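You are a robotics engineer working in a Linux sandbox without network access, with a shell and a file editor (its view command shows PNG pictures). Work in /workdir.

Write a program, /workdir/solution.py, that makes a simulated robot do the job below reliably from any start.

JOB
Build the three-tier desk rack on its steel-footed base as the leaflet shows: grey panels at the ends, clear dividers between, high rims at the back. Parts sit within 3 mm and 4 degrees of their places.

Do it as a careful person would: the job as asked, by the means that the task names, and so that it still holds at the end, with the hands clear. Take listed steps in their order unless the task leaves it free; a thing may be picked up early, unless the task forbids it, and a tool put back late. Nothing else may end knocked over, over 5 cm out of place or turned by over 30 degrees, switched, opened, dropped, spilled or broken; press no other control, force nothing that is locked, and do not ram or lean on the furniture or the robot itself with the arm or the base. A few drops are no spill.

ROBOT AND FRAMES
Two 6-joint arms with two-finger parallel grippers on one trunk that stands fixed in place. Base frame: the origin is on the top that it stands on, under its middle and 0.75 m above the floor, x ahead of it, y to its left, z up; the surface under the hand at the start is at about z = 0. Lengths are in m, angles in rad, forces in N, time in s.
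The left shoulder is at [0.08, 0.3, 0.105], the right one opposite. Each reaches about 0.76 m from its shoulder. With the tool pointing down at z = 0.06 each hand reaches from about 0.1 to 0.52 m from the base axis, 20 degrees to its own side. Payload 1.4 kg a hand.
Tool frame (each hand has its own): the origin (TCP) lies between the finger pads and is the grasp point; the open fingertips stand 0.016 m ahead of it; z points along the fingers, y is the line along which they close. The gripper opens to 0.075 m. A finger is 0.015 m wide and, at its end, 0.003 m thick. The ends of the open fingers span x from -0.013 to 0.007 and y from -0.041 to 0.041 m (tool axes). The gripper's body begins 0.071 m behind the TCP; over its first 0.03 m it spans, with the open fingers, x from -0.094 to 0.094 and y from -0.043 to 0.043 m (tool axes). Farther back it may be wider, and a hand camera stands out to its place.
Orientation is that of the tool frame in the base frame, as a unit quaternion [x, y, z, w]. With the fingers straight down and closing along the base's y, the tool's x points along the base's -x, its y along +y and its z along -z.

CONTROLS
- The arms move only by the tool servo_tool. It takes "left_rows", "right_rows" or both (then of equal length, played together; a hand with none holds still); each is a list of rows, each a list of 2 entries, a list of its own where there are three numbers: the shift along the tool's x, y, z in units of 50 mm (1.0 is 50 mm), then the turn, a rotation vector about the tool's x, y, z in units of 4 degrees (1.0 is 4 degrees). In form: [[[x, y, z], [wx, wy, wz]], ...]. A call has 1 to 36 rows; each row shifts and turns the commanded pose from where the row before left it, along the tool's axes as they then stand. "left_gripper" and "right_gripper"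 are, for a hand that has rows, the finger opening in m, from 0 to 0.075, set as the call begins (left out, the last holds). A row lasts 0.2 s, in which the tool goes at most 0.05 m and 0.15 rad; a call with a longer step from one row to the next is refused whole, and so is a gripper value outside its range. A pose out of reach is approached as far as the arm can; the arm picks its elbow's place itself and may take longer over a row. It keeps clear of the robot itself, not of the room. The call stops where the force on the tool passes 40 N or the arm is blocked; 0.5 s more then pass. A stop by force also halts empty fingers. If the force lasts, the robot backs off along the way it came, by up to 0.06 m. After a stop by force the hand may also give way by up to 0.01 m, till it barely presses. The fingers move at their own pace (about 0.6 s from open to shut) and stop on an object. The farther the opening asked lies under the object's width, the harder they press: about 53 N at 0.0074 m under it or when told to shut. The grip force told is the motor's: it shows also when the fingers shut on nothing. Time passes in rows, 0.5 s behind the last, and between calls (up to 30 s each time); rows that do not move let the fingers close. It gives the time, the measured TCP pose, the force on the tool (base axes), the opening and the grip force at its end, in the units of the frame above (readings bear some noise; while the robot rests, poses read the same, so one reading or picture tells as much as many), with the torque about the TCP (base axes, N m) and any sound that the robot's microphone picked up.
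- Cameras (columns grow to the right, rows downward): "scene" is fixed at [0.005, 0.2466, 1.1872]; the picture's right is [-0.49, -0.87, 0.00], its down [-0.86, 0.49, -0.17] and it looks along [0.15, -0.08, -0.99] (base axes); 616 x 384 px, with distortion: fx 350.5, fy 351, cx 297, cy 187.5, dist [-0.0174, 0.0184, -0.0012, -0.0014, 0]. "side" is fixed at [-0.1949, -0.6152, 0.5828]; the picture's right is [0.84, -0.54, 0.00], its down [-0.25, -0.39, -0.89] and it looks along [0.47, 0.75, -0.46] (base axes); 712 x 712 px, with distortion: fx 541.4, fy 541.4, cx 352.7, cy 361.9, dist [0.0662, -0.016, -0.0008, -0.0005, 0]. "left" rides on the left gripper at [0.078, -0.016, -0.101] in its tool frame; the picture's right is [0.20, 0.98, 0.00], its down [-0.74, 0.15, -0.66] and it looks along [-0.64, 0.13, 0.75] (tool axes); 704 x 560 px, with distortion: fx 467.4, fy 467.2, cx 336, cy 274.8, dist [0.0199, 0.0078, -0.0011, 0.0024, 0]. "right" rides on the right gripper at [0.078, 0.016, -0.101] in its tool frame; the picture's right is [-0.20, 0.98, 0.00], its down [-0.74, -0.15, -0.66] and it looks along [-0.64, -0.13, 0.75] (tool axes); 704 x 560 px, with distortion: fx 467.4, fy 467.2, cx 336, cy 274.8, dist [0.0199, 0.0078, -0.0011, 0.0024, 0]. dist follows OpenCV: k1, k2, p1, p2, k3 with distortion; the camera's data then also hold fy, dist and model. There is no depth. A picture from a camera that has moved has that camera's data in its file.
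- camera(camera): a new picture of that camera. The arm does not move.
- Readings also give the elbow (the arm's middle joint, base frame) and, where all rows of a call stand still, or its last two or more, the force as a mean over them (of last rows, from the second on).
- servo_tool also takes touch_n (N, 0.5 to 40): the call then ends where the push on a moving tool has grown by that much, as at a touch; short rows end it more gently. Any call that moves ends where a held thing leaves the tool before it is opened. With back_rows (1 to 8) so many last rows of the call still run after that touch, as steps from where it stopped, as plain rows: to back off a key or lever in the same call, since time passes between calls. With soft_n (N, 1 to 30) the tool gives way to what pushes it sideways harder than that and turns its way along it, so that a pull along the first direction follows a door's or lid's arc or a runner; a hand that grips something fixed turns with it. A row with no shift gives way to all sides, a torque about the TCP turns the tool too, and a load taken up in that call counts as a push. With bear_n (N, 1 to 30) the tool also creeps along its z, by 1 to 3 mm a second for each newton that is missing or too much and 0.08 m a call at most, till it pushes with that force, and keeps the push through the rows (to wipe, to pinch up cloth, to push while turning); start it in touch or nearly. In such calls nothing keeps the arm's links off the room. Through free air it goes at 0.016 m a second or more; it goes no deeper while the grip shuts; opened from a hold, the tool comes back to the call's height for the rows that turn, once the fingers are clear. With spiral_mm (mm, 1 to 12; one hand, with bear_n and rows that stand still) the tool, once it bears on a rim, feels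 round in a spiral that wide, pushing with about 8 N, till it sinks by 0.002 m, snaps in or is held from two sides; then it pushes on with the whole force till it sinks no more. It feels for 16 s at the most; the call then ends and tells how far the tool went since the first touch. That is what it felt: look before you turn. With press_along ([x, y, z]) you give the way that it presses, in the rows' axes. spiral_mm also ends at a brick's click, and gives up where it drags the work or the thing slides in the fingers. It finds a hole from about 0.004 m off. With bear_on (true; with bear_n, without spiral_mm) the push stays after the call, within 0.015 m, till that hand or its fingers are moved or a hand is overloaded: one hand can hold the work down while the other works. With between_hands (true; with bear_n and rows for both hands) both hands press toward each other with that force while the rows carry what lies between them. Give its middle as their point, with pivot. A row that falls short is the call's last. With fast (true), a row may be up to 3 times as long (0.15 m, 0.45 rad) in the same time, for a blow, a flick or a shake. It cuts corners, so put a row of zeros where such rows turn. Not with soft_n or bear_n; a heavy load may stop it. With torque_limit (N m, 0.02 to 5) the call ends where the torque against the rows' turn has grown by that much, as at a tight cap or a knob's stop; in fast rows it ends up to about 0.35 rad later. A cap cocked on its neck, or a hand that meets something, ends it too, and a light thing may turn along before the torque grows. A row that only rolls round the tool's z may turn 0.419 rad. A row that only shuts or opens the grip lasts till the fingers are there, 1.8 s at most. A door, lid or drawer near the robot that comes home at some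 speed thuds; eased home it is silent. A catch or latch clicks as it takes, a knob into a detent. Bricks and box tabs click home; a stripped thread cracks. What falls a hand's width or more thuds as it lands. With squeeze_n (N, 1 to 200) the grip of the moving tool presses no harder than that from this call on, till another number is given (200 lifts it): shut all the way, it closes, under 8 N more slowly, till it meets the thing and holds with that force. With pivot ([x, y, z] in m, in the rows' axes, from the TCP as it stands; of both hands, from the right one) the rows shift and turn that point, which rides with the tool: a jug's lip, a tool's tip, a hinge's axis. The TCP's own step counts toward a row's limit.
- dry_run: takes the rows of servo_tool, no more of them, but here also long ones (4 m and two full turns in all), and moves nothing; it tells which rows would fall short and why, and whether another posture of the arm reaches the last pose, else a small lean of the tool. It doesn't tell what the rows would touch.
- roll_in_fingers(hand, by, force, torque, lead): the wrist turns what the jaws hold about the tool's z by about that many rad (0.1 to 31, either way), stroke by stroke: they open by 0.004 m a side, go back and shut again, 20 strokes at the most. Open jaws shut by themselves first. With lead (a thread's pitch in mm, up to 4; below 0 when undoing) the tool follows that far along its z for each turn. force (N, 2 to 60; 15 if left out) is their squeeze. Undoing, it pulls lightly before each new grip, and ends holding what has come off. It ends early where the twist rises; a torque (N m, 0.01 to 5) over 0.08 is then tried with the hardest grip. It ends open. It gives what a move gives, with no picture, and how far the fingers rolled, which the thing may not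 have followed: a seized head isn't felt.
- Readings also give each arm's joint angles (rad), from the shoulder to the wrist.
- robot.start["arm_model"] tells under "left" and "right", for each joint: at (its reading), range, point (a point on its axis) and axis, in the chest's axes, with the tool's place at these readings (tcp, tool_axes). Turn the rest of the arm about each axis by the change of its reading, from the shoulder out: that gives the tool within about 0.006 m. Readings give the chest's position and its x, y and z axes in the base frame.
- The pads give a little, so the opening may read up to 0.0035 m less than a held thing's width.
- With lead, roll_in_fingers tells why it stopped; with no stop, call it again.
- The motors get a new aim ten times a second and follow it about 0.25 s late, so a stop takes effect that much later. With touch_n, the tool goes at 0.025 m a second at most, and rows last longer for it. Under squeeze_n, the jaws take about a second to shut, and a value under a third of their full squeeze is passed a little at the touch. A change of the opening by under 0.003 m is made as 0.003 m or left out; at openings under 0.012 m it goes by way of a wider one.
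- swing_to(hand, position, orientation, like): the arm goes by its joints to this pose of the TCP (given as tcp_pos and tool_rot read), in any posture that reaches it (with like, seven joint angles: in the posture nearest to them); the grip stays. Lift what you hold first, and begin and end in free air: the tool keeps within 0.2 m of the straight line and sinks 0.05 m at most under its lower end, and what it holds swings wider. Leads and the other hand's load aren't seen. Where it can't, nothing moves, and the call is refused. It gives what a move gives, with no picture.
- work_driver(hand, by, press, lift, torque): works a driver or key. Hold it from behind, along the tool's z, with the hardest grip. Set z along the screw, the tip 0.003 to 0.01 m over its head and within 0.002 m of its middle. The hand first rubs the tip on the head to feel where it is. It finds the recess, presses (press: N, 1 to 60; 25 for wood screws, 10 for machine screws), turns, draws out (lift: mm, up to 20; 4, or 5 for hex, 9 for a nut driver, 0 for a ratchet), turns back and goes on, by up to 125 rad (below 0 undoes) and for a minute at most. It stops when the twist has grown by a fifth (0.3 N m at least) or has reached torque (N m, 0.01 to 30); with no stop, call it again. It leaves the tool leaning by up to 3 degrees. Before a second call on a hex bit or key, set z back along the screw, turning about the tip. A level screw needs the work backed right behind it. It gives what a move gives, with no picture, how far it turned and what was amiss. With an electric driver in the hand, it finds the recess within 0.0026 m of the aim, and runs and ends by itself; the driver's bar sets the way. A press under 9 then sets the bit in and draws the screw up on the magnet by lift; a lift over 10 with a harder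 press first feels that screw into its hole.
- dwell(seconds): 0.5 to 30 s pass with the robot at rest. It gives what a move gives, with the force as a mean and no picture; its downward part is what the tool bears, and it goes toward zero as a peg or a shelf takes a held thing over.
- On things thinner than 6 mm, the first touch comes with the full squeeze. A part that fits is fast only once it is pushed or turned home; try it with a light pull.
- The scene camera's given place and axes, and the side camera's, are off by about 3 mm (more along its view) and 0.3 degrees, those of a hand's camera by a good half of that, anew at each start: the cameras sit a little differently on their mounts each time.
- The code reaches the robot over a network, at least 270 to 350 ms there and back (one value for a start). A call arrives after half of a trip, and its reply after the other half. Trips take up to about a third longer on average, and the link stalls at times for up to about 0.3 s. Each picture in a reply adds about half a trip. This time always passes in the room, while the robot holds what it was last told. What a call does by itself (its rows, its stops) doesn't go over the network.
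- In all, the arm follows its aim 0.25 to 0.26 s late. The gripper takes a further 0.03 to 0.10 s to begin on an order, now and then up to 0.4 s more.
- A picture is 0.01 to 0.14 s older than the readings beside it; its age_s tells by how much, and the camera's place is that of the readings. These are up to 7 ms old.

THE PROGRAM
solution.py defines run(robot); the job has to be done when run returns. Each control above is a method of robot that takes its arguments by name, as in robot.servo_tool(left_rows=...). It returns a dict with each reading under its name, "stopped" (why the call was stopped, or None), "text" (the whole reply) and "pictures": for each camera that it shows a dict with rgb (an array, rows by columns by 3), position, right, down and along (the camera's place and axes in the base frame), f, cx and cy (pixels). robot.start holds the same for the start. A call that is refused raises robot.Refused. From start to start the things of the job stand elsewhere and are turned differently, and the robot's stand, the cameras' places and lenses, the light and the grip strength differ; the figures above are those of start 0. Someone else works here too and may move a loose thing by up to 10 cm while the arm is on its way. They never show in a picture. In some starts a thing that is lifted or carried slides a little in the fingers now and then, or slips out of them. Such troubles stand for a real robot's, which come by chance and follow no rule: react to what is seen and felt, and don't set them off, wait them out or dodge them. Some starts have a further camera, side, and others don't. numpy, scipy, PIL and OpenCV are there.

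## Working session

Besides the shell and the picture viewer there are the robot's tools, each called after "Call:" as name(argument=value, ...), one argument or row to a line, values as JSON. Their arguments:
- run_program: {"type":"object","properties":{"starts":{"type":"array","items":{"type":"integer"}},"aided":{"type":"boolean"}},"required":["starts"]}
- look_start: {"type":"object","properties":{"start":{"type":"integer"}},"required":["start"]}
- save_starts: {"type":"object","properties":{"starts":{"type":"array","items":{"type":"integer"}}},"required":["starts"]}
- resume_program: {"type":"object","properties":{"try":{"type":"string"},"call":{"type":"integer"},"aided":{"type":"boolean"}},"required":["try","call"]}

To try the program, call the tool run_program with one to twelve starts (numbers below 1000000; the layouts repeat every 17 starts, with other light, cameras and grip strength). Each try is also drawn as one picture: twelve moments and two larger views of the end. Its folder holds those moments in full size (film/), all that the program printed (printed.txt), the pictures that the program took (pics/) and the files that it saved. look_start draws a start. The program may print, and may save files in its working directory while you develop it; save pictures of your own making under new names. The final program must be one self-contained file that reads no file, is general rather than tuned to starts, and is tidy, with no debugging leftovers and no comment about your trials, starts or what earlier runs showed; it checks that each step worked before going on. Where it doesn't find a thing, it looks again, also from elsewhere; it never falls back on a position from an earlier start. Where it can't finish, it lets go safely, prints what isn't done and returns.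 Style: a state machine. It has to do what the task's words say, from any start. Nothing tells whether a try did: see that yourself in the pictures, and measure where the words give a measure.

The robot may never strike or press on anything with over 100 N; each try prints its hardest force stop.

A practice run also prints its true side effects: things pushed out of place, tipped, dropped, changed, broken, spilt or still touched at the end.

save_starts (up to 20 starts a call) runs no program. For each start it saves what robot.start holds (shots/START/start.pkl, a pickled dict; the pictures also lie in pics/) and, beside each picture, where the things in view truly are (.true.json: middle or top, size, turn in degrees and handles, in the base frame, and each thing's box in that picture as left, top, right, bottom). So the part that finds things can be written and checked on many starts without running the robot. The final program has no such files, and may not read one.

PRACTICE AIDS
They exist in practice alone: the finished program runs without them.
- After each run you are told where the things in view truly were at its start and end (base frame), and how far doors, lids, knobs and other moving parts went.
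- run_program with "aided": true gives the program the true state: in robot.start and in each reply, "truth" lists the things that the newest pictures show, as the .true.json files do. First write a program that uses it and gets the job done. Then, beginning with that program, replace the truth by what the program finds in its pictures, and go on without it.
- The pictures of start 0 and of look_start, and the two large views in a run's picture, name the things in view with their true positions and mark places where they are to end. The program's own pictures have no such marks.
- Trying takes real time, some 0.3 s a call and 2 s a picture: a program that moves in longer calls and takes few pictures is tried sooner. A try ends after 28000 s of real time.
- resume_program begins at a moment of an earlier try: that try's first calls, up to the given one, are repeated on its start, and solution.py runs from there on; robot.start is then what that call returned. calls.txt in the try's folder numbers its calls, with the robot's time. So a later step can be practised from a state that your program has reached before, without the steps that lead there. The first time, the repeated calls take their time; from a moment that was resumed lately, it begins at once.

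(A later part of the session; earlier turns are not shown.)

Call:
run_program(
  starts=[2,7,43,51,52,54,55,56,59,61,63,65],
  aided=true,
)

```text
start 2: the program ran to its end; ended at 821 s after 265 calls; force stops 0; side effects: none; picture: runs/012_start2/film.png
truly, at the start (base frame, m): rack base middle [0.233, 0.358, 0.029], turned -84.0 degrees; grey end panel middle [0.293, 0.135, 0.055], turned -90.0 degrees; clear rack divider middle [0.293, 0.091, 0.055], turned -90.0 degrees; grey end panel middle [0.293, 0.047, 0.055], turned -90.0 degrees; black rack shelf middle [0.184, 0.707, 0.025], turned -76.0 degrees; grey end panel middle [0.293, 0.003, 0.055], turned -90.0 degrees; clear rack divider middle [0.293, -0.041, 0.055], turned -90.0 degrees; grey end panel middle [0.293, -0.085, 0.055], turned -90.0 degrees; black rack shelf middle [0.544, 0.551, 0.025], turned -142.0 degrees; leaflet middle [0.627, 0.13, 0.133], turned -90.0 degrees
truly, at the end (base frame, m): rack base middle [0.333, 0.247, 0.029], turned 155.0 degrees; grey end panel middle [0.446, 0.195, 0.069], turned -25.0 degrees; clear rack divider middle [0.221, 0.3, 0.069], turned -25.0 degrees; grey end panel middle [0.366, 0.232, 0.069], turned -25.0 degrees; black rack shelf middle [0.337, 0.247, 0.143], turned 151.0 degrees; grey end panel middle [0.293, 0.003, 0.055], turned -90.0 degrees; grey end panel middle [0.293, -0.085, 0.055], turned -90.0 degrees; black rack shelf middle [0.544, 0.551, 0.025], turned -142.0 degrees
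Setback in grasp: the left arm stopped: stopped in row 13 (left hand): the held thing left the tool; the commanded pose is now the measured one
Setback in recover: the shelf is not where it should be
Setback in grasp: the left arm stopped: stopped in row 8 (left hand): the held thing left the tool; the commanded pose is now the measured one
Setback in recover: the shelf is not where it should be
Setback in survey: the shelf is nowhere to be seen
Not done.

start 7: the program did not end by itself; ended at 77 s after 24 calls; force stops 0; side effects: none; picture: runs/012_start7/film.png
truly, at the start (base frame, m): rack base middle [0.262, 0.348, 0.029], turned 73.0 degrees; grey end panel middle [0.293, 0.135, 0.055], turned -90.0 degrees; clear rack divider middle [0.293, 0.091, 0.055], turned -90.0 degrees; grey end panel middle [0.293, 0.047, 0.055], turned -90.0 degrees; black rack shelf middle [0.132, 0.702, 0.025], turned -103.0 degrees; grey end panel middle [0.293, 0.003, 0.055], turned -90.0 degrees; clear rack divider middle [0.293, -0.041, 0.055], turned -90.0 degrees; grey end panel middle [0.293, -0.085, 0.055], turned -90.0 degrees; black rack shelf middle [0.426, 0.724, 0.025], turned -167.0 degrees; leaflet middle [0.57, 0.053, 0.133], turned -102.0 degrees
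truly, at the end (base frame, m): rack base middle [0.262, 0.348, 0.029], turned 73.0 degrees; grey end panel middle [0.293, 0.135, 0.055], turned -90.0 degrees; clear rack divider middle [0.293, 0.091, 0.055], turned -90.0 degrees; grey end panel middle [0.293, 0.047, 0.055], turned -90.0 degrees; black rack shelf middle [0.132, 0.702, 0.025], turned -103.0 degrees; grey end panel middle [0.293, 0.003, 0.055], turned -90.0 degrees; clear rack divider middle [0.293, -0.041, 0.055], turned -90.0 degrees; grey end panel middle [0.293, -0.085, 0.055], turned -90.0 degrees; black rack shelf middle [0.426, 0.724, 0.025], turned -167.0 degrees

start 43: the program ran to its end; ended at 826 s after 263 calls; force stops 0; side effects: none; picture: runs/012_start43/film.png
truly, at the start (base frame, m): rack base middle [0.269, -0.122, 0.029], turned -91.0 degrees; grey end panel middle [0.293, -0.365, 0.055], turned -90.0 degrees; clear rack divider middle [0.293, -0.409, 0.055], turned -90.0 degrees; grey end panel middle [0.293, -0.453, 0.055], turned -90.0 degrees; black rack shelf middle [0.23, 0.251, 0.025], turned 94.0 degrees; grey end panel middle [0.293, -0.497, 0.055], turned -90.0 degrees; clear rack divider middle [0.293, -0.541, 0.055], turned -90.0 degrees; grey end panel middle [0.293, -0.585, 0.055], turned -90.0 degrees; black rack shelf middle [0.524, 0.223, 0.025], turned 49.0 degrees; leaflet middle [0.516, -0.359, 0.133], turned -70.0 degrees
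truly, at the end (base frame, m): rack base middle [0.248, -0.032, 0.029], turned -26.0 degrees; grey end panel middle [0.137, 0.023, 0.069], turned -26.0 degrees; clear rack divider middle [0.136, 0.023, 0.171], turned -26.0 degrees; grey end panel middle [0.216, -0.016, 0.069], turned -26.0 degrees; black rack shelf middle [0.248, -0.032, 0.237], turned -26.0 degrees; grey end panel middle [0.215, -0.016, 0.171], turned -26.0 degrees; clear rack divider middle [0.359, -0.087, 0.069], turned -26.0 degrees; grey end panel middle [0.359, -0.086, 0.171], turned -26.0 degrees; black rack shelf middle [0.248, -0.032, 0.135], turned -26.0 degrees; leaflet middle [0.516, -0.359, 0.133], turned -70.0 degrees
The rack is built.

start 51: the program ran to its end; ended at 886 s after 297 calls; force stops 0; side effects: none; picture: runs/012_start51/film.png
truly, at the start (base frame, m): rack base middle [0.241, 0.207, 0.029], turned 101.0 degrees; grey end panel middle [0.243, -0.015, 0.055], turned -90.0 degrees; clear rack divider middle [0.243, -0.059, 0.055], turned -90.0 degrees; grey end panel middle [0.243, -0.103, 0.055], turned -90.0 degrees; black rack shelf middle [0.147, 0.57, 0.025], turned -71.0 degrees; grey end panel middle [0.243, -0.147, 0.055], turned -90.0 degrees; clear rack divider middle [0.243, -0.191, 0.055], turned -90.0 degrees; grey end panel middle [0.243, -0.235, 0.055], turned -90.0 degrees; black rack shelf middle [0.452, 0.531, 0.025], turned 40.0 degrees; leaflet middle [0.49, -0.133, 0.133], turned -80.0 degrees
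truly, at the end (base frame, m): rack base middle [0.293, 0.171, 0.029], turned 173.0 degrees; grey end panel middle [0.329, 0.167, 0.069], turned 173.0 degrees; clear rack divider middle [0.329, 0.166, 0.171], turned -7.0 degrees; grey end panel middle [0.416, 0.156, 0.069], turned 173.0 degrees; black rack shelf middle [0.293, 0.171, 0.135], turned 173.0 degrees; grey end panel middle [0.416, 0.156, 0.171], turned -7.0 degrees; clear rack divider middle [0.17, 0.186, 0.171], turned -7.0 degrees; grey end panel middle [0.17, 0.186, 0.069], turned -7.0 degrees; black rack shelf middle [0.293, 0.171, 0.237], turned 173.0 degrees; leaflet middle [0.49, -0.133, 0.133], turned -80.0 degrees
Setback in approach: the grey panel is not where it was
The rack is built.

start 52: the program ran to its end; ended at 393 s after 105 calls; force stops 0; side effects: none; picture: runs/012_start52/film.png
truly, at the start (base frame, m): rack base middle [0.213, 0.114, 0.029], turned -79.0 degrees; grey end panel middle [0.243, -0.115, 0.055], turned -90.0 degrees; clear rack divider middle [0.243, -0.159, 0.055], turned -90.0 degrees; grey end panel middle [0.243, -0.203, 0.055], turned -90.0 degrees; black rack shelf middle [0.156, 0.528, 0.025], turned -83.0 degrees; grey end panel middle [0.243, -0.247, 0.055], turned -90.0 degrees; clear rack divider middle [0.243, -0.291, 0.055], turned -90.0 degrees; grey end panel middle [0.243, -0.335, 0.055], turned -90.0 degrees; black rack shelf middle [0.467, 0.403, 0.025], turned -91.0 degrees; leaflet middle [0.53, -0.068, 0.133], turned -101.0 degrees
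truly, at the end (base frame, m): rack base middle [0.24, 0.056, 0.029], turned 146.0 degrees; grey end panel middle [0.243, -0.115, 0.055], turned -90.0 degrees; clear rack divider middle [0.243, -0.159, 0.055], turned -90.0 degrees; grey end panel middle [0.243, -0.203, 0.055], turned -90.0 degrees; black rack shelf middle [0.156, 0.528, 0.025], turned -83.0 degrees; grey end panel middle [0.243, -0.247, 0.055], turned -90.0 degrees; clear rack divider middle [0.243, -0.291, 0.055], turned -90.0 degrees; grey end panel middle [0.243, -0.335, 0.055], turned -90.0 degrees; black rack shelf middle [0.467, 0.403, 0.025], turned -91.0 degrees; leaflet middle [0.53, -0.068, 0.133], turned -101.0 degrees
Setback in approach: the right arm stopped: out of reach
Setback in approach: the right arm stopped: out of reach
Setback in approach: the right arm stopped: out of reach
Setback in approach: the right arm stopped: out of reach
Setback in approach: no clear way for the right arm
Not done.

start 54: the program ran to its end; ended at 577 s after 197 calls; force stops 0; side effects: rack uprightb is still touched; picture: runs/012_start54/film.png
truly, at the start (base frame, m): rack base middle [0.295, 0.242, 0.029], turned 136.0 degrees; grey end panel middle [0.293, 0.035, 0.055], turned -90.0 degrees; clear rack divider middle [0.293, -0.009, 0.055], turned -90.0 degrees; grey end panel middle [0.293, -0.053, 0.055], turned -90.0 degrees; black rack shelf middle [0.152, 0.574, 0.025], turned -45.0 degrees; grey end panel middle [0.293, -0.097, 0.055], turned -90.0 degrees; clear rack divider middle [0.293, -0.141, 0.055], turned -90.0 degrees; grey end panel middle [0.293, -0.185, 0.055], turned -90.0 degrees; black rack shelf middle [0.429, 0.627, 0.025], turned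 -104.0 degrees; leaflet middle [0.584, -0.049, 0.133], turned -94.0 degrees
truly, at the end (base frame, m): rack base middle [0.304, 0.191, 0.029], turned 142.0 degrees; grey end panel middle [0.333, 0.169, 0.069], turned -38.0 degrees; clear rack divider middle [0.207, 0.268, 0.069], turned -38.0 degrees; grey end panel middle [0.293, -0.053, 0.055], turned -90.0 degrees; black rack shelf middle [0.305, 0.192, 0.135], turned 142.0 degrees; grey end panel middle [0.402, 0.115, 0.171], turned -38.0 degrees; clear rack divider middle [0.225, 0.265, 0.232], turned -40.0 degrees; grey end panel middle [0.402, 0.114, 0.069], turned -38.0 degrees; black rack shelf middle [0.429, 0.627, 0.025], turned -104.0 degrees
Setback in align: the grey panel is not where it was
Setback in recover: the shelf is not where it should be
Setback in survey: the left arm stopped: out of reach
Setback in survey: the left arm stopped: out of reach
Setback in survey: the left arm stopped: out of reach
Not done.

start 55: the program ran to its end; ended at 474 s after 143 calls; force stops 0; side effects: none; picture: runs/012_start55/film.png
truly, at the start (base frame, m): rack base middle [0.243, 0.134, 0.029], turned -70.0 degrees; grey end panel middle [0.243, -0.115, 0.055], turned -90.0 degrees; clear rack divider middle [0.243, -0.159, 0.055], turned -90.0 degrees; grey end panel middle [0.243, -0.203, 0.055], turned -90.0 degrees; black rack shelf middle [0.162, 0.561, 0.025], turned 132.0 degrees; grey end panel middle [0.243, -0.247, 0.055], turned -90.0 degrees; clear rack divider middle [0.243, -0.291, 0.055], turned -90.0 degrees; grey end panel middle [0.243, -0.335, 0.055], turned -90.0 degrees; black rack shelf middle [0.475, 0.388, 0.025], turned 88.0 degrees; leaflet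 middle [0.517, -0.102, 0.133], turned -94.0 degrees
truly, at the end (base frame, m): rack base middle [0.224, 0.06, 0.029], turned -41.0 degrees; grey end panel middle [0.243, -0.115, 0.055], turned -90.0 degrees; clear rack divider middle [0.243, -0.159, 0.055], turned -90.0 degrees; grey end panel middle [0.243, -0.203, 0.055], turned -90.0 degrees; black rack shelf middle [0.162, 0.561, 0.025], turned 132.0 degrees; grey end panel middle [0.243, -0.247, 0.055], turned -90.0 degrees; clear rack divider middle [0.243, -0.291, 0.055], turned -90.0 degrees; grey end panel middle [0.318, -0.021, 0.069], turned -41.0 degrees; black rack shelf middle [0.475, 0.388, 0.025], turned 88.0 degrees; leaflet middle [0.517, -0.102, 0.133], turned -94.0 degrees
Setback in identify: the holder is not where it should be
Setback in approach: the right arm stopped: out of reach
Setback in approach: the right arm stopped: out of reach
Setback in approach: the right arm stopped: out of reach
Setback in approach: the right arm stopped: out of reach
Not done.

start 56: the program ran to its end; ended at 1207 s after 408 calls; force stops 0; side effects: none; picture: runs/012_start56/film.png
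truly, at the start (base frame, m): rack base middle [0.25, 0.034, 0.029], turned 82.0 degrees; grey end panel middle [0.293, -0.165, 0.055], turned -90.0 degrees; clear rack divider middle [0.293, -0.209, 0.055], turned -90.0 degrees; grey end panel middle [0.293, -0.253, 0.055], turned -90.0 degrees; black rack shelf middle [0.185, 0.385, 0.025], turned -91.0 degrees; grey end panel middle [0.293, -0.297, 0.055], turned -90.0 degrees; clear rack divider middle [0.293, -0.341, 0.055], turned -90.0 degrees; grey end panel middle [0.293, -0.385, 0.055], turned -90.0 degrees; black rack shelf middle [0.482, 0.365, 0.025], turned 87.0 degrees; leaflet middle [0.539, -0.212, 0.133], turned -85.0 degrees
truly, at the end (base frame, m): rack base middle [0.244, 0.037, 0.029], turned 133.0 degrees; grey end panel middle [0.159, 0.127, 0.171], turned -47.0 degrees; clear rack divider middle [0.328, -0.054, 0.069], turned -47.0 degrees; grey end panel middle [0.269, 0.011, 0.171], turned -47.0 degrees; black rack shelf middle [0.244, 0.037, 0.135], turned 133.0 degrees; grey end panel middle [0.329, -0.053, 0.171], turned -47.0 degrees; clear rack divider middle [0.159, 0.128, 0.069], turned -47.0 degrees; grey end panel middle [0.268, 0.011, 0.069], turned -47.0 degrees; black rack shelf middle [0.244, 0.037, 0.237], turned 133.0 degrees; leaflet middle [0.539, -0.212, 0.133], turned -85.0 degrees
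Setback in grasp: the left arm stopped: stopped in row 8 (left hand): the held thing left the tool; the commanded pose is now the measured one
Setback in approach: the shelf is not where it was
Setback in recover: the shelf is not where it should be
The rack is built.

start 59: the program ran to its end; ended at 681 s after 234 calls; force stops 0; side effects: rack uprightc is still touched; picture: runs/012_start59/film.png
truly, at the start (base frame, m): rack base middle [0.225, 0.201, 0.029], turned 82.0 degrees; grey end panel middle [0.243, -0.065, 0.055], turned -90.0 degrees; clear rack divider middle [0.243, -0.109, 0.055], turned -90.0 degrees; grey end panel middle [0.243, -0.153, 0.055], turned -90.0 degrees; black rack shelf middle [0.162, 0.569, 0.025], turned 79.0 degrees; grey end panel middle [0.243, -0.197, 0.055], turned -90.0 degrees; clear rack divider middle [0.243, -0.241, 0.055], turned -90.0 degrees; grey end panel middle [0.243, -0.285, 0.055], turned -90.0 degrees; black rack shelf middle [0.416, 0.496, 0.025], turned 163.0 degrees; leaflet middle [0.515, -0.176, 0.133], turned -79.0 degrees
truly, at the end (base frame, m): rack base middle [0.21, 0.067, 0.029], turned -22.0 degrees; grey end panel middle [0.243, -0.065, 0.055], turned -90.0 degrees; clear rack divider middle [0.177, 0.08, 0.069], turned -22.0 degrees; grey end panel middle [0.094, 0.114, 0.199], turned -21.0 degrees; black rack shelf middle [0.211, 0.067, 0.135], turned -22.0 degrees; grey end panel middle [0.243, -0.197, 0.055], turned -90.0 degrees; clear rack divider middle [0.095, 0.113, 0.069], turned -22.0 degrees; grey end panel middle [0.326, 0.021, 0.069], turned -22.0 degrees; black rack shelf middle [0.416, 0.496, 0.025], turned 163.0 degrees; leaflet middle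 [0.515, -0.176, 0.133], turned -79.0 degrees
Setback in seat: the right arm stopped: out of reach
Setback in align: the right arm stopped: out of reach
Setback in align: the right arm stopped: out of reach
Setback in seat: the right arm stopped: out of reach
Setback in align: the right arm stopped: out of reach
Not done.

start 61: the program did not end by itself; ended at 76 s after 22 calls; force stops 0; side effects: none; picture: runs/012_start61/film.png
truly, at the start (base frame, m): rack base middle [0.219, -0.094, 0.029], turned -177.0 degrees; grey end panel middle [0.293, -0.365, 0.055], turned -90.0 degrees; clear rack divider middle [0.293, -0.409, 0.055], turned -90.0 degrees; grey end panel middle [0.293, -0.453, 0.055], turned -90.0 degrees; black rack shelf middle [0.229, 0.175, 0.025], turned 96.0 degrees; grey end panel middle [0.293, -0.497, 0.055], turned -90.0 degrees; clear rack divider middle [0.293, -0.541, 0.055], turned -90.0 degrees; grey end panel middle [0.293, -0.585, 0.055], turned -90.0 degrees; black rack shelf middle [0.515, 0.083, 0.025], turned 90.0 degrees; leaflet middle [0.505, -0.498, 0.133], turned -100.0 degrees
truly, at the end (base frame, m): rack base middle [0.219, -0.094, 0.029], turned -177.0 degrees; grey end panel middle [0.293, -0.365, 0.055], turned -90.0 degrees; clear rack divider middle [0.293, -0.409, 0.055], turned -90.0 degrees; grey end panel middle [0.293, -0.453, 0.055], turned -90.0 degrees; black rack shelf middle [0.229, 0.175, 0.025], turned 96.0 degrees; grey end panel middle [0.293, -0.497, 0.055], turned -90.0 degrees; clear rack divider middle [0.293, -0.541, 0.055], turned -90.0 degrees; grey end panel middle [0.293, -0.585, 0.055], turned -90.0 degrees; black rack shelf middle [0.515, 0.083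, 0.025], turned 90.0 degrees; leaflet middle [0.505, -0.498, 0.133], turned -100.0 degrees

start 63: the program ran to its end; ended at 923 s after 318 calls; force stops 0; side effects: none; picture: runs/012_start63/film.png
truly, at the start (base frame, m): rack base middle [0.24, 0.037, 0.029], turned 57.0 degrees; grey end panel middle [0.293, -0.165, 0.055], turned -90.0 degrees; clear rack divider middle [0.293, -0.209, 0.055], turned -90.0 degrees; grey end panel middle [0.293, -0.253, 0.055], turned -90.0 degrees; black rack shelf middle [0.211, 0.426, 0.025], turned -95.0 degrees; grey end panel middle [0.293, -0.297, 0.055], turned -90.0 degrees; clear rack divider middle [0.293, -0.341, 0.055], turned -90.0 degrees; grey end panel middle [0.293, -0.385, 0.055], turned -90.0 degrees; black rack shelf middle [0.525, 0.437, 0.025], turned 126.0 degrees; leaflet middle [0.618, -0.143, 0.133], turned -87.0 degrees
truly, at the end (base frame, m): rack base middle [0.283, 0.007, 0.029], turned 145.0 degrees; grey end panel middle [0.385, -0.065, 0.069], turned -35.0 degrees; clear rack divider middle [0.386, -0.065, 0.171], turned -35.0 degrees; grey end panel middle [0.314, -0.014, 0.171], turned -35.0 degrees; black rack shelf middle [0.284, 0.007, 0.237], turned 145.0 degrees; grey end panel middle [0.182, 0.078, 0.069], turned -35.0 degrees; clear rack divider middle [0.313, -0.014, 0.069], turned -35.0 degrees; grey end panel middle [0.183, 0.078, 0.171], turned -35.0 degrees; black rack shelf middle [0.284, 0.007, 0.135], turned 145.0 degrees; leaflet middle [0.618, -0.143, 0.133], turned -87.0 degrees
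Setback in align: the grey panel is not where it was
The rack is built.

start 65: the program ran to its end; ended at 613 s after 220 calls; force stops 0; side effects: rack uprightb is still touched; picture: runs/012_start65/film.png
truly, at the start (base frame, m): rack base middle [0.331, -0.135, 0.029], turned -92.0 degrees; grey end panel middle [0.293, -0.365, 0.055], turned -90.0 degrees; clear rack divider middle [0.293, -0.409, 0.055], turned -90.0 degrees; grey end panel middle [0.293, -0.453, 0.055], turned -90.0 degrees; black rack shelf middle [0.188, 0.098, 0.025], turned -88.0 degrees; grey end panel middle [0.293, -0.497, 0.055], turned -90.0 degrees; clear rack divider middle [0.293, -0.541, 0.055], turned -90.0 degrees; grey end panel middle [0.293, -0.585, 0.055], turned -90.0 degrees; black rack shelf middle [0.399, 0.223, 0.025], turned -83.0 degrees; leaflet middle [0.562, -0.493, 0.133], turned -97.0 degrees
truly, at the end (base frame, m): rack base middle [0.422, -0.128, 0.029], turned 164.0 degrees; grey end panel middle [0.304, -0.093, 0.069], turned -16.0 degrees; clear rack divider middle [0.542, -0.162, 0.069], turned -16.0 degrees; grey end panel middle [0.293, -0.453, 0.055], turned -90.0 degrees; black rack shelf middle [0.424, -0.128, 0.135], turned 164.0 degrees; grey end panel middle [0.458, -0.138, 0.069], turned -16.0 degrees; clear rack divider middle [0.541, -0.163, 0.206], turned -16.0 degrees; grey end panel middle [0.293, -0.585, 0.055], turned -90.0 degrees; black rack shelf middle [0.399, 0.223, 0.025], turned -83.0 degrees; leaflet middle [0.562, -0.493, 0.133], turned -97.0 degrees
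Setback in survey: the holder is nowhere to be seen
Setback in align: the grey panel is not where it was
Setback in align: the grey panel is not where it was
Setback in align: the grey panel is not where it was
Setback in align: the grey panel is not where it was
Not done.
```

```bash
cd /workdir; ls; wc -l src/*.py; ls runs | tail -20; cat dev/build.sh
```

```text
dev
pics
runs
shots
solution.py
src
src_v1
start0
view
  192 src/a_geometry.py
  102 src/b_shapes.py
  225 src/c_vision.py
  175 src/d_world.py
  251 src/e_arm.py
  246 src/f_route.py
  240 src/g_plan.py
  117 src/h_survey.py
  370 src/i_machine.py
 1918 total
009_start50
010_start14
010_start3
010_start5
010_start9
011_start0
011_start14
011_start3
012_start2
012_start43
012_start51
012_start52
012_start54
012_start55
012_start56
012_start59
012_start61
012_start63
012_start65
012_start7
#!/bin/sh
# build.sh extra files...  -> solution.py
cd /workdir; cat src/[a-z]_*.py "$@" > solution.py; python -c "import ast;ast.parse(open('/workdir/solution.py').read())"
```

```bash
cd /workdir; cat src/i_machine.py
```

```text
# ---------------------------------------------------------------- the job

NUDGE = sigmas([10, 10, 0], [0, 0, 3])
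SLIDE = sigmas([3, 0.1, 3], [0.7, 4, 0.3])
CHARTED = sigmas([12, 12, 5], [0.3, 0.3, 4])
ROUGHLY = sigmas(1.5, 1)
ENTRY = {PANEL: 0.0157, SHELF: 0.008}
LEADING_EDGE = {PANEL: frame(-0.049 * Z), SHELF: np.eye(4), BASE: np.eye(4)}
CLOSELY = {PANEL: sigmas([0.8, 1.2, 2], [1, 1.2, 0.8]), SHELF: sigmas([0.8, 1, 2], [1, 0.6, 0.4]),
           BASE: sigmas(2, 1)}
WIGGLE = np.array([(2.5, 0), (-2.5, 0), (-2.5, -2), (4.5, -2), (4.5, 1), (-4.5, 1), (0, 0)]) / 1000
RAISED = np.array([0, -0.25, 1.65, 1.35, 0, 0])
MOST_TRIES, MOST_SETBACKS = 4, 12


class Builder:
    """The state machine: each state is a method that returns the next one, or None at the end."""

    def __init__(self, robot):
        self.world = world = World(robot)
        self.trays = [world.add("shelf", SHELF, np.eye(4), CHARTED) for _ in range(3)]
        self.holder = world.add("holder", HOLDER, np.eye(4), CHARTED)
        self.leaflet = world.add("leaflet", LEAFLET, np.eye(4), CHARTED)
        self.panels = [world.add("panel", PANEL, place, sigmas([0.7, 0.7, 0.3], [0.4, 0.8, 0.4]),
                                 self.holder) for place in HOLDER_PLACES]
        world.lost = self.trays + [self.holder, self.leaflet]
        self.tints = {thing: np.zeros(2) for thing in self.trays + self.panels}
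        self.base, self.unverified, self.sited = None, [], False
        self.move, self.tries, self.setbacks = None, 0, 0

    def work(self):
        state = self.begin
        while state:
            try:
                state = state()
            except (Trouble, self.world.robot.Refused) as trouble:
                print(f"Setback in {state.__name__}: {trouble}")
                self.setbacks += 1
                state = self.recover if self.setbacks < MOST_SETBACKS else self.give_up

    # ------------------------------------------------------------ how things stand

    def rack(self):
        """The trays that are in place, from the base up."""
        return [thing for thing in self.base.family() if thing.shape is not PANEL]

    def free_seats(self, tray):
        taken = [panel.pose[0, 3] for panel in self.panels if panel.parent is tray]
        return [i for i, seat in enumerate(SEATS) if all(abs(x - seat[0, 3]) > 0.03 for x in taken)]

    def free_arms(self):
        return [arm for arm in self.world.arms.values() if arm.load is None]

    def lose(self, thing):
        """Forgets where a thing is, and raises the alarm."""
        thing.move_under(None, CHARTED)
        self.world.lost.append(thing)
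        raise Trouble(f"the {thing.name} is not where it should be")

    # ------------------------------------------------------------ looking

    def look(self, name, *wanted):
        """Takes a picture and learns from it; tells whether it shows the wanted things."""
        return all(fit.found() for fit in self.study(self.world.picture(name), wanted))

    def expect(self, name, *wanted):
        """The same, but it is a setback if one of them is plainly not there."""
        fits = self.study(self.world.picture(name), wanted)
        for thing, fit in zip(wanted, fits):
            if fit.missing():
                raise Trouble(f"the {thing.name} is not where it was")
        return all(fit.found() for fit in fits)

    def study(self, picture, wanted=(), ignored=None):
        for thing in self.world.things:
            family = thing.family()
            if thing.parent is None and thing is not ignored and (family[1:] or thing not in wanted):
                self.world.see(picture, family, self.slack(thing) if set(family) & set(wanted) else None)
        fits = [self.world.see(picture, [thing], self.slack(thing)) for thing in wanted if thing]
        picture.eye = self.world.cameras[picture.name].where()
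        return fits

    def slack(self, thing):
        """How a thing may have shifted unseen."""
        if isinstance(thing.parent, Arm):
            return SLIDE, inv(thing.pose)
        return (NUDGE if thing.parent is None else sigmas(2, 2)), np.eye(4)

    def watch(self, arms, things, afresh=False):
        """Takes one of the arms to where its camera sees the things best, and returns it."""
        views = sorted(((*viewpoint(arm, things, afresh), arm) for arm in arms), key=lambda v: v[1])
        return next((arm for joints, _, arm in views if joints is not None and go(arm, joints)), None)

    def confirm(self, thing):
        """Looks for a thing from up to two good places."""
        for afresh in (False, True):
            arm = self.watch(self.free_arms(), [thing], afresh)
            if arm and self.look(arm.side, thing):
                return True
        return False

    def face(self, thing, pictures):
        """Turns a tray half round if it fits the pictures better so; tells how clear that is."""
        scores = []
        for _ in range(2):
            thing.put(thing.pose @ HALF_TURN, CHARTED)
            scores.append(sum(self.world.fit(picture, thing.family()).score for picture in pictures))
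        if scores[0] > scores[1]:
            thing.put(thing.pose @ HALF_TURN, CHARTED)
        return abs(scores[0] - scores[1])

    def chart(self, wanted, pictures):
        """Gives each wanted thing its likeliest place, if the pictures show one."""
        world, chart = self.world, Chart(pictures)
        fixed = [picture for picture in pictures if picture.name not in SIDES]
        world.lost = list(wanted)
        for thing in wanted:
            pose, score = chart.find(thing.shape, world.things)
            if score > 0.35:
                world.lost.remove(thing)
                thing.put(lift(pose, 0.004), CHARTED)
                if thing in self.trays:
                    self.face(thing, fixed)
                else:
                    thing.rest()
                for picture in fixed:
                    world.see(picture, thing.family())

    def examine(self, thing, afresh):
        """Takes a close picture of a thing; tells whether that settles what it is."""
        members = thing.family()
        arm = self.watch(self.free_arms(), members[1:] if thing is self.holder else [thing], afresh)
        if arm is None:
            return False
        picture = self.world.picture(arm.side)
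        self.study(picture, ignored=thing)
        sure = thing is self.holder or self.face(thing, [picture]) > 0.05
        if not self.world.see(picture, members, (NUDGE, np.eye(4))).found():
            return False
        picture.eye = self.world.cameras[arm.side].where()
        if thing is not self.holder:
            self.tints[thing] += tint(picture, thing, LEDGE, self.world.things, 0.999)
            return sure
        for panel in members[1:]:
            others = [other for other in members[1:] if other is not panel]
            self.tints[panel] += tint(picture, panel, PANEL_FACE, others, 9)
        return all(self.tints[panel][1] > 20 for panel in members[1:])

    # ------------------------------------------------------------ handling

    def held_at(self, height, aside=(0, 0)):
        """Arguments for a glide that brings the held thing to a height over its place."""
        thing = self.move.thing
        pose = lift(self.move.target() @ frame(np.r_[aside, 0]), height)
        return pose @ inv(thing.pose), thing.pose @ LEADING_EDGE[thing.shape], CLOSELY[thing.shape]

    def push(self, depth):
        """Lowers the held thing straight down, and aims so far under its place."""
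        move, thing, arm = self.move, self.move.thing, self.move.arm
        goal = lift(arm.where(), -move.misses()[:, 2].mean() - depth)
        arm.glide(goal, *self.held_at(0)[1:], step=0.003, rest=2, free=False)
        thing.loosen(0.2 * SLIDE, inv(thing.pose))

    # ------------------------------------------------------------ states

    def begin(self):
        """Draws both hands up and back from whatever may stand around them."""
        for arm in self.world.arms.values():
            arm.follow(np.linspace(arm.joints(), RAISED, 10)[1:], rest=0, free=False)
        return self.survey

    def survey(self):
        """Looks over the whole table for what has no known place: with the fixed cameras while
        the arms swing aside, then with the hands' cameras."""
        world, wanted, pictures = self.world, list(self.world.lost), []
        for pan in (1.2, -0.55):
            for arm in self.free_arms():
                go_lookout(arm, pan)
            pictures += [world.picture(name) for name in world.cameras if name not in SIDES]
        self.chart(wanted, pictures)
        for arm, pan in itertools.product(self.free_arms(), (-0.55, 0.35, 1.2)):
            if go_lookout(arm, pan):
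                pictures.append(world.picture(arm.side))
                world.bear_on(pictures[-1])
                self.study(pictures[-1])
        self.chart(wanted, pictures)
        self.unverified += [thing for thing in wanted if thing not in self.unverified + [self.leaflet]]
        if world.lost:
            raise Trouble(f"the {world.lost[0].name} is nowhere to be seen")
        return self.identify

    def identify(self):
        """Finds out how each tray is turned, which is the base, and which panels are clear."""
        while self.unverified:
            thing = self.unverified[0]
            if not any(self.examine(thing, afresh) for afresh in (False, True, True)):
                self.lose(thing)
            self.unverified.pop(0)
        if self.base is None:
            shade = {thing: total / max(count, 1) for thing, (total, count) in self.tints.items()}
            self.base = max(self.trays, key=shade.get)
            self.base.name, self.base.shape = "base", BASE
            for rank, panel in enumerate(sorted(self.panels, key=shade.get)):
                panel.grey = rank >= 2
                panel.name = "grey panel" if panel.grey else "clear divider"
        for tray in self.trays:
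            if tray.parent is None:
                tray.rest()
        return self.choose

    def choose(self):
        """Picks the next move in the leaflet's order."""
        world, rack, self.tries = self.world, self.rack(), 0
        panels = [panel for panel in self.panels if panel not in self.base.family()]
        shelves = [shelf for shelf in self.trays if shelf not in rack]
        if self.move and self.move.arm.load:
            return self.carry
        if self.move and self.move.support and self.move.thing.parent is self.move.support:
            if not self.move.made():
                return self.approach
        if not shelves:
            return self.finish
        if not self.sited:
            self.move = Sites(world, self.base, shelves, panels).move(0.03)
            self.sited = self.move is None
        if self.sited and self.free_seats(rack[-1]):
            self.move = next_panel(world, panels, rack[-1], self.free_seats(rack[-1]), len(shelves) - 1)
        elif self.sited:
            self.move = next_shelf(world, shelves, rack[-1])
        if self.move.quality < -0.15:
            raise Trouble(f"no arm reaches for the {self.move.thing.name}")
        return self.approach

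    def approach(self):
        """Brings the open fingers round the thing, looking on the way."""
        thing, arm, grip = self.move.thing, self.move.arm, self.move.grip
        arm.opening = OPENING
        if self.world.doubt(thing, arm).max() > 0.008 and self.watch([arm], [thing]):
            self.look(arm.side, thing)
        travel(arm, hover(arm, thing.where() @ grip, thing.shape))
        self.expect(arm.side, thing)
        arm.glide(lift(thing.where() @ grip, HOVER[thing.shape] - 0.005), np.eye(4), ROUGHLY)
        self.expect(arm.side, thing)
        arm.settle(thing.where() @ grip, np.eye(4), ROUGHLY)
        return self.grasp

    def grasp(self):
        thing, arm, grip = self.move.thing, self.move.arm, self.move.grip
        arm.set_fingers(0, 5)
        if not arm.pinches():
            raise Trouble(f"the fingers missed the {thing.name}")
        shift = twist(inv(arm.where()) @ thing.where() @ grip) * [1, 0, 1, 0, 1, 0]
        thing.put(untwist(shift) @ inv(grip), sigmas(0.2, 0.1), arm)
        thing.loosen(sigmas([1.5, 0.3, 1.5], [1, 1, 0.5]), grip)
        arm.load = thing
        rise(arm, thing.shape)
        return self.carry

    def carry(self):
        """Looks how the thing hangs in the fingers, and brings it over its place."""
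        move, thing, arm = self.move, self.move.thing, self.move.arm
        self.look(arm.side, thing)
        travel(arm, hover(arm, self.held_at(0)[0], thing.shape))
        thing.loosen(0.15 * SLIDE, inv(thing.pose))
        return self.align if move.support else self.set_down

    def set_down(self):
        """Sets a tray on the table."""
        self.look(self.move.arm.side, self.move.thing)
        self.move.arm.settle(*self.held_at(0.012), tries=2)
        self.push(0.005)
        return self.release

    def align(self):
        """Lines the thing up just over its slots, with the other hand's camera if need be."""
        move, thing, arm = self.move, self.move.thing, self.move.arm
        cameras, seen = [arm.side], self.expect(arm.side, move.support, thing)
        if self.tries or not seen or self.world.doubt(thing, move.support)[:2].max() > 0.002:
            if self.watch([arm.other], [move.support, thing], self.tries > 1):
                cameras.append(arm.other.side)
                self.expect(arm.other.side, move.support, thing)
        for _ in range(5):
            near = abs(move.misses()[::2, :2]).max() < 0.005
            arm.settle(*self.held_at(ENTRY[thing.shape] + 0.006 if near else HOVER[thing.shape]))
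            for camera in cameras:
                self.look(camera, move.support, thing)
            if near and (abs(move.misses()[::2, :2]) < [0.0013, 0.002]).all():
                break
        return self.seat

    def seat(self):
        """Feels the thing into its slots and pushes it home."""
        move, thing, arm = self.move, self.move.thing, self.move.arm
        entry = ENTRY[thing.shape]
        arm.glide(*self.held_at(entry - 0.006), step=0.003, rest=2, free=False)
        if move.misses()[:, 2].mean() > entry - 0.003:
            tools = np.array([self.held_at(entry - 0.007, aside)[0] for aside in WIGGLE])
            arm.follow(arm.solve(tools).repeat(3, 0), free=False)
        for depth in (0.005, 0.012):
            if move.misses()[:, 2].mean() > entry - 0.003:
                break
            self.push(depth)
            self.look(arm.side, move.support, thing)
            if move.misses()[:, 2].max() < 0.003:
                break
        if move.misses()[:, 2].max() < entry - 0.003:
            return self.release
        self.tries += 1
        if self.tries >= MOST_TRIES:
            raise Trouble(f"the {thing.name} does not go in")
        arm.glide(lift(arm.where(), 0.02), np.eye(4), ROUGHLY, step=0.005, free=False)
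        return self.align

    def release(self):
        move, thing, arm = self.move, self.move.thing, self.move.arm
        thing.move_under(move.support, sigmas(1.5, 1))
        if not move.support:
            thing.rest()
        arm.load, self.sited = None, True
        arm.relax()
        arm.set_fingers(OPENING)
        rise(arm, thing.shape)
        return self.check

    def check(self):
        """Looks whether the thing has stayed where it was put; if it sits badly, takes it again."""
        move, thing = self.move, self.move.thing
        if self.look(move.arm.side, move.support, thing) and (move.made() or not move.support):
            return self.choose
        if not self.confirm(thing):
            self.lose(thing)
        if move.made() or not move.support:
            return self.choose
        self.tries += 1
        if self.tries >= MOST_TRIES:
            raise Trouble(f"the {thing.name} does not sit well")
        return self.approach

    def finish(self):
        for arm in self.world.arms.values():
            go_lookout(arm, 0.3)
        print("The rack is built.")

    def recover(self):
        """Gets clear after a setback, and finds out what has changed."""
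        move = self.move
        if move and not self.world.lost:
            thing, arm = move.thing, move.arm
            if arm.load and not arm.pinches():
                arm.load = None
                thing.move_under(None, sigmas(5, 3))
            if not arm.load:
                arm.set_fingers(OPENING)
            if present_clearance(arm)(arm.joints()[None])[0] < 0.01:
                rise(arm, thing.shape)
            for suspect in filter(None, [move.support, None if arm.load else thing]):
                if not self.confirm(suspect):
                    self.lose(suspect)
        if any(thing.shape is PANEL for thing in self.world.lost):
            return self.give_up
        return self.survey if self.world.lost else self.identify

    def give_up(self):
        print("Not done.")


def run(robot):
    Builder(robot).work()
```

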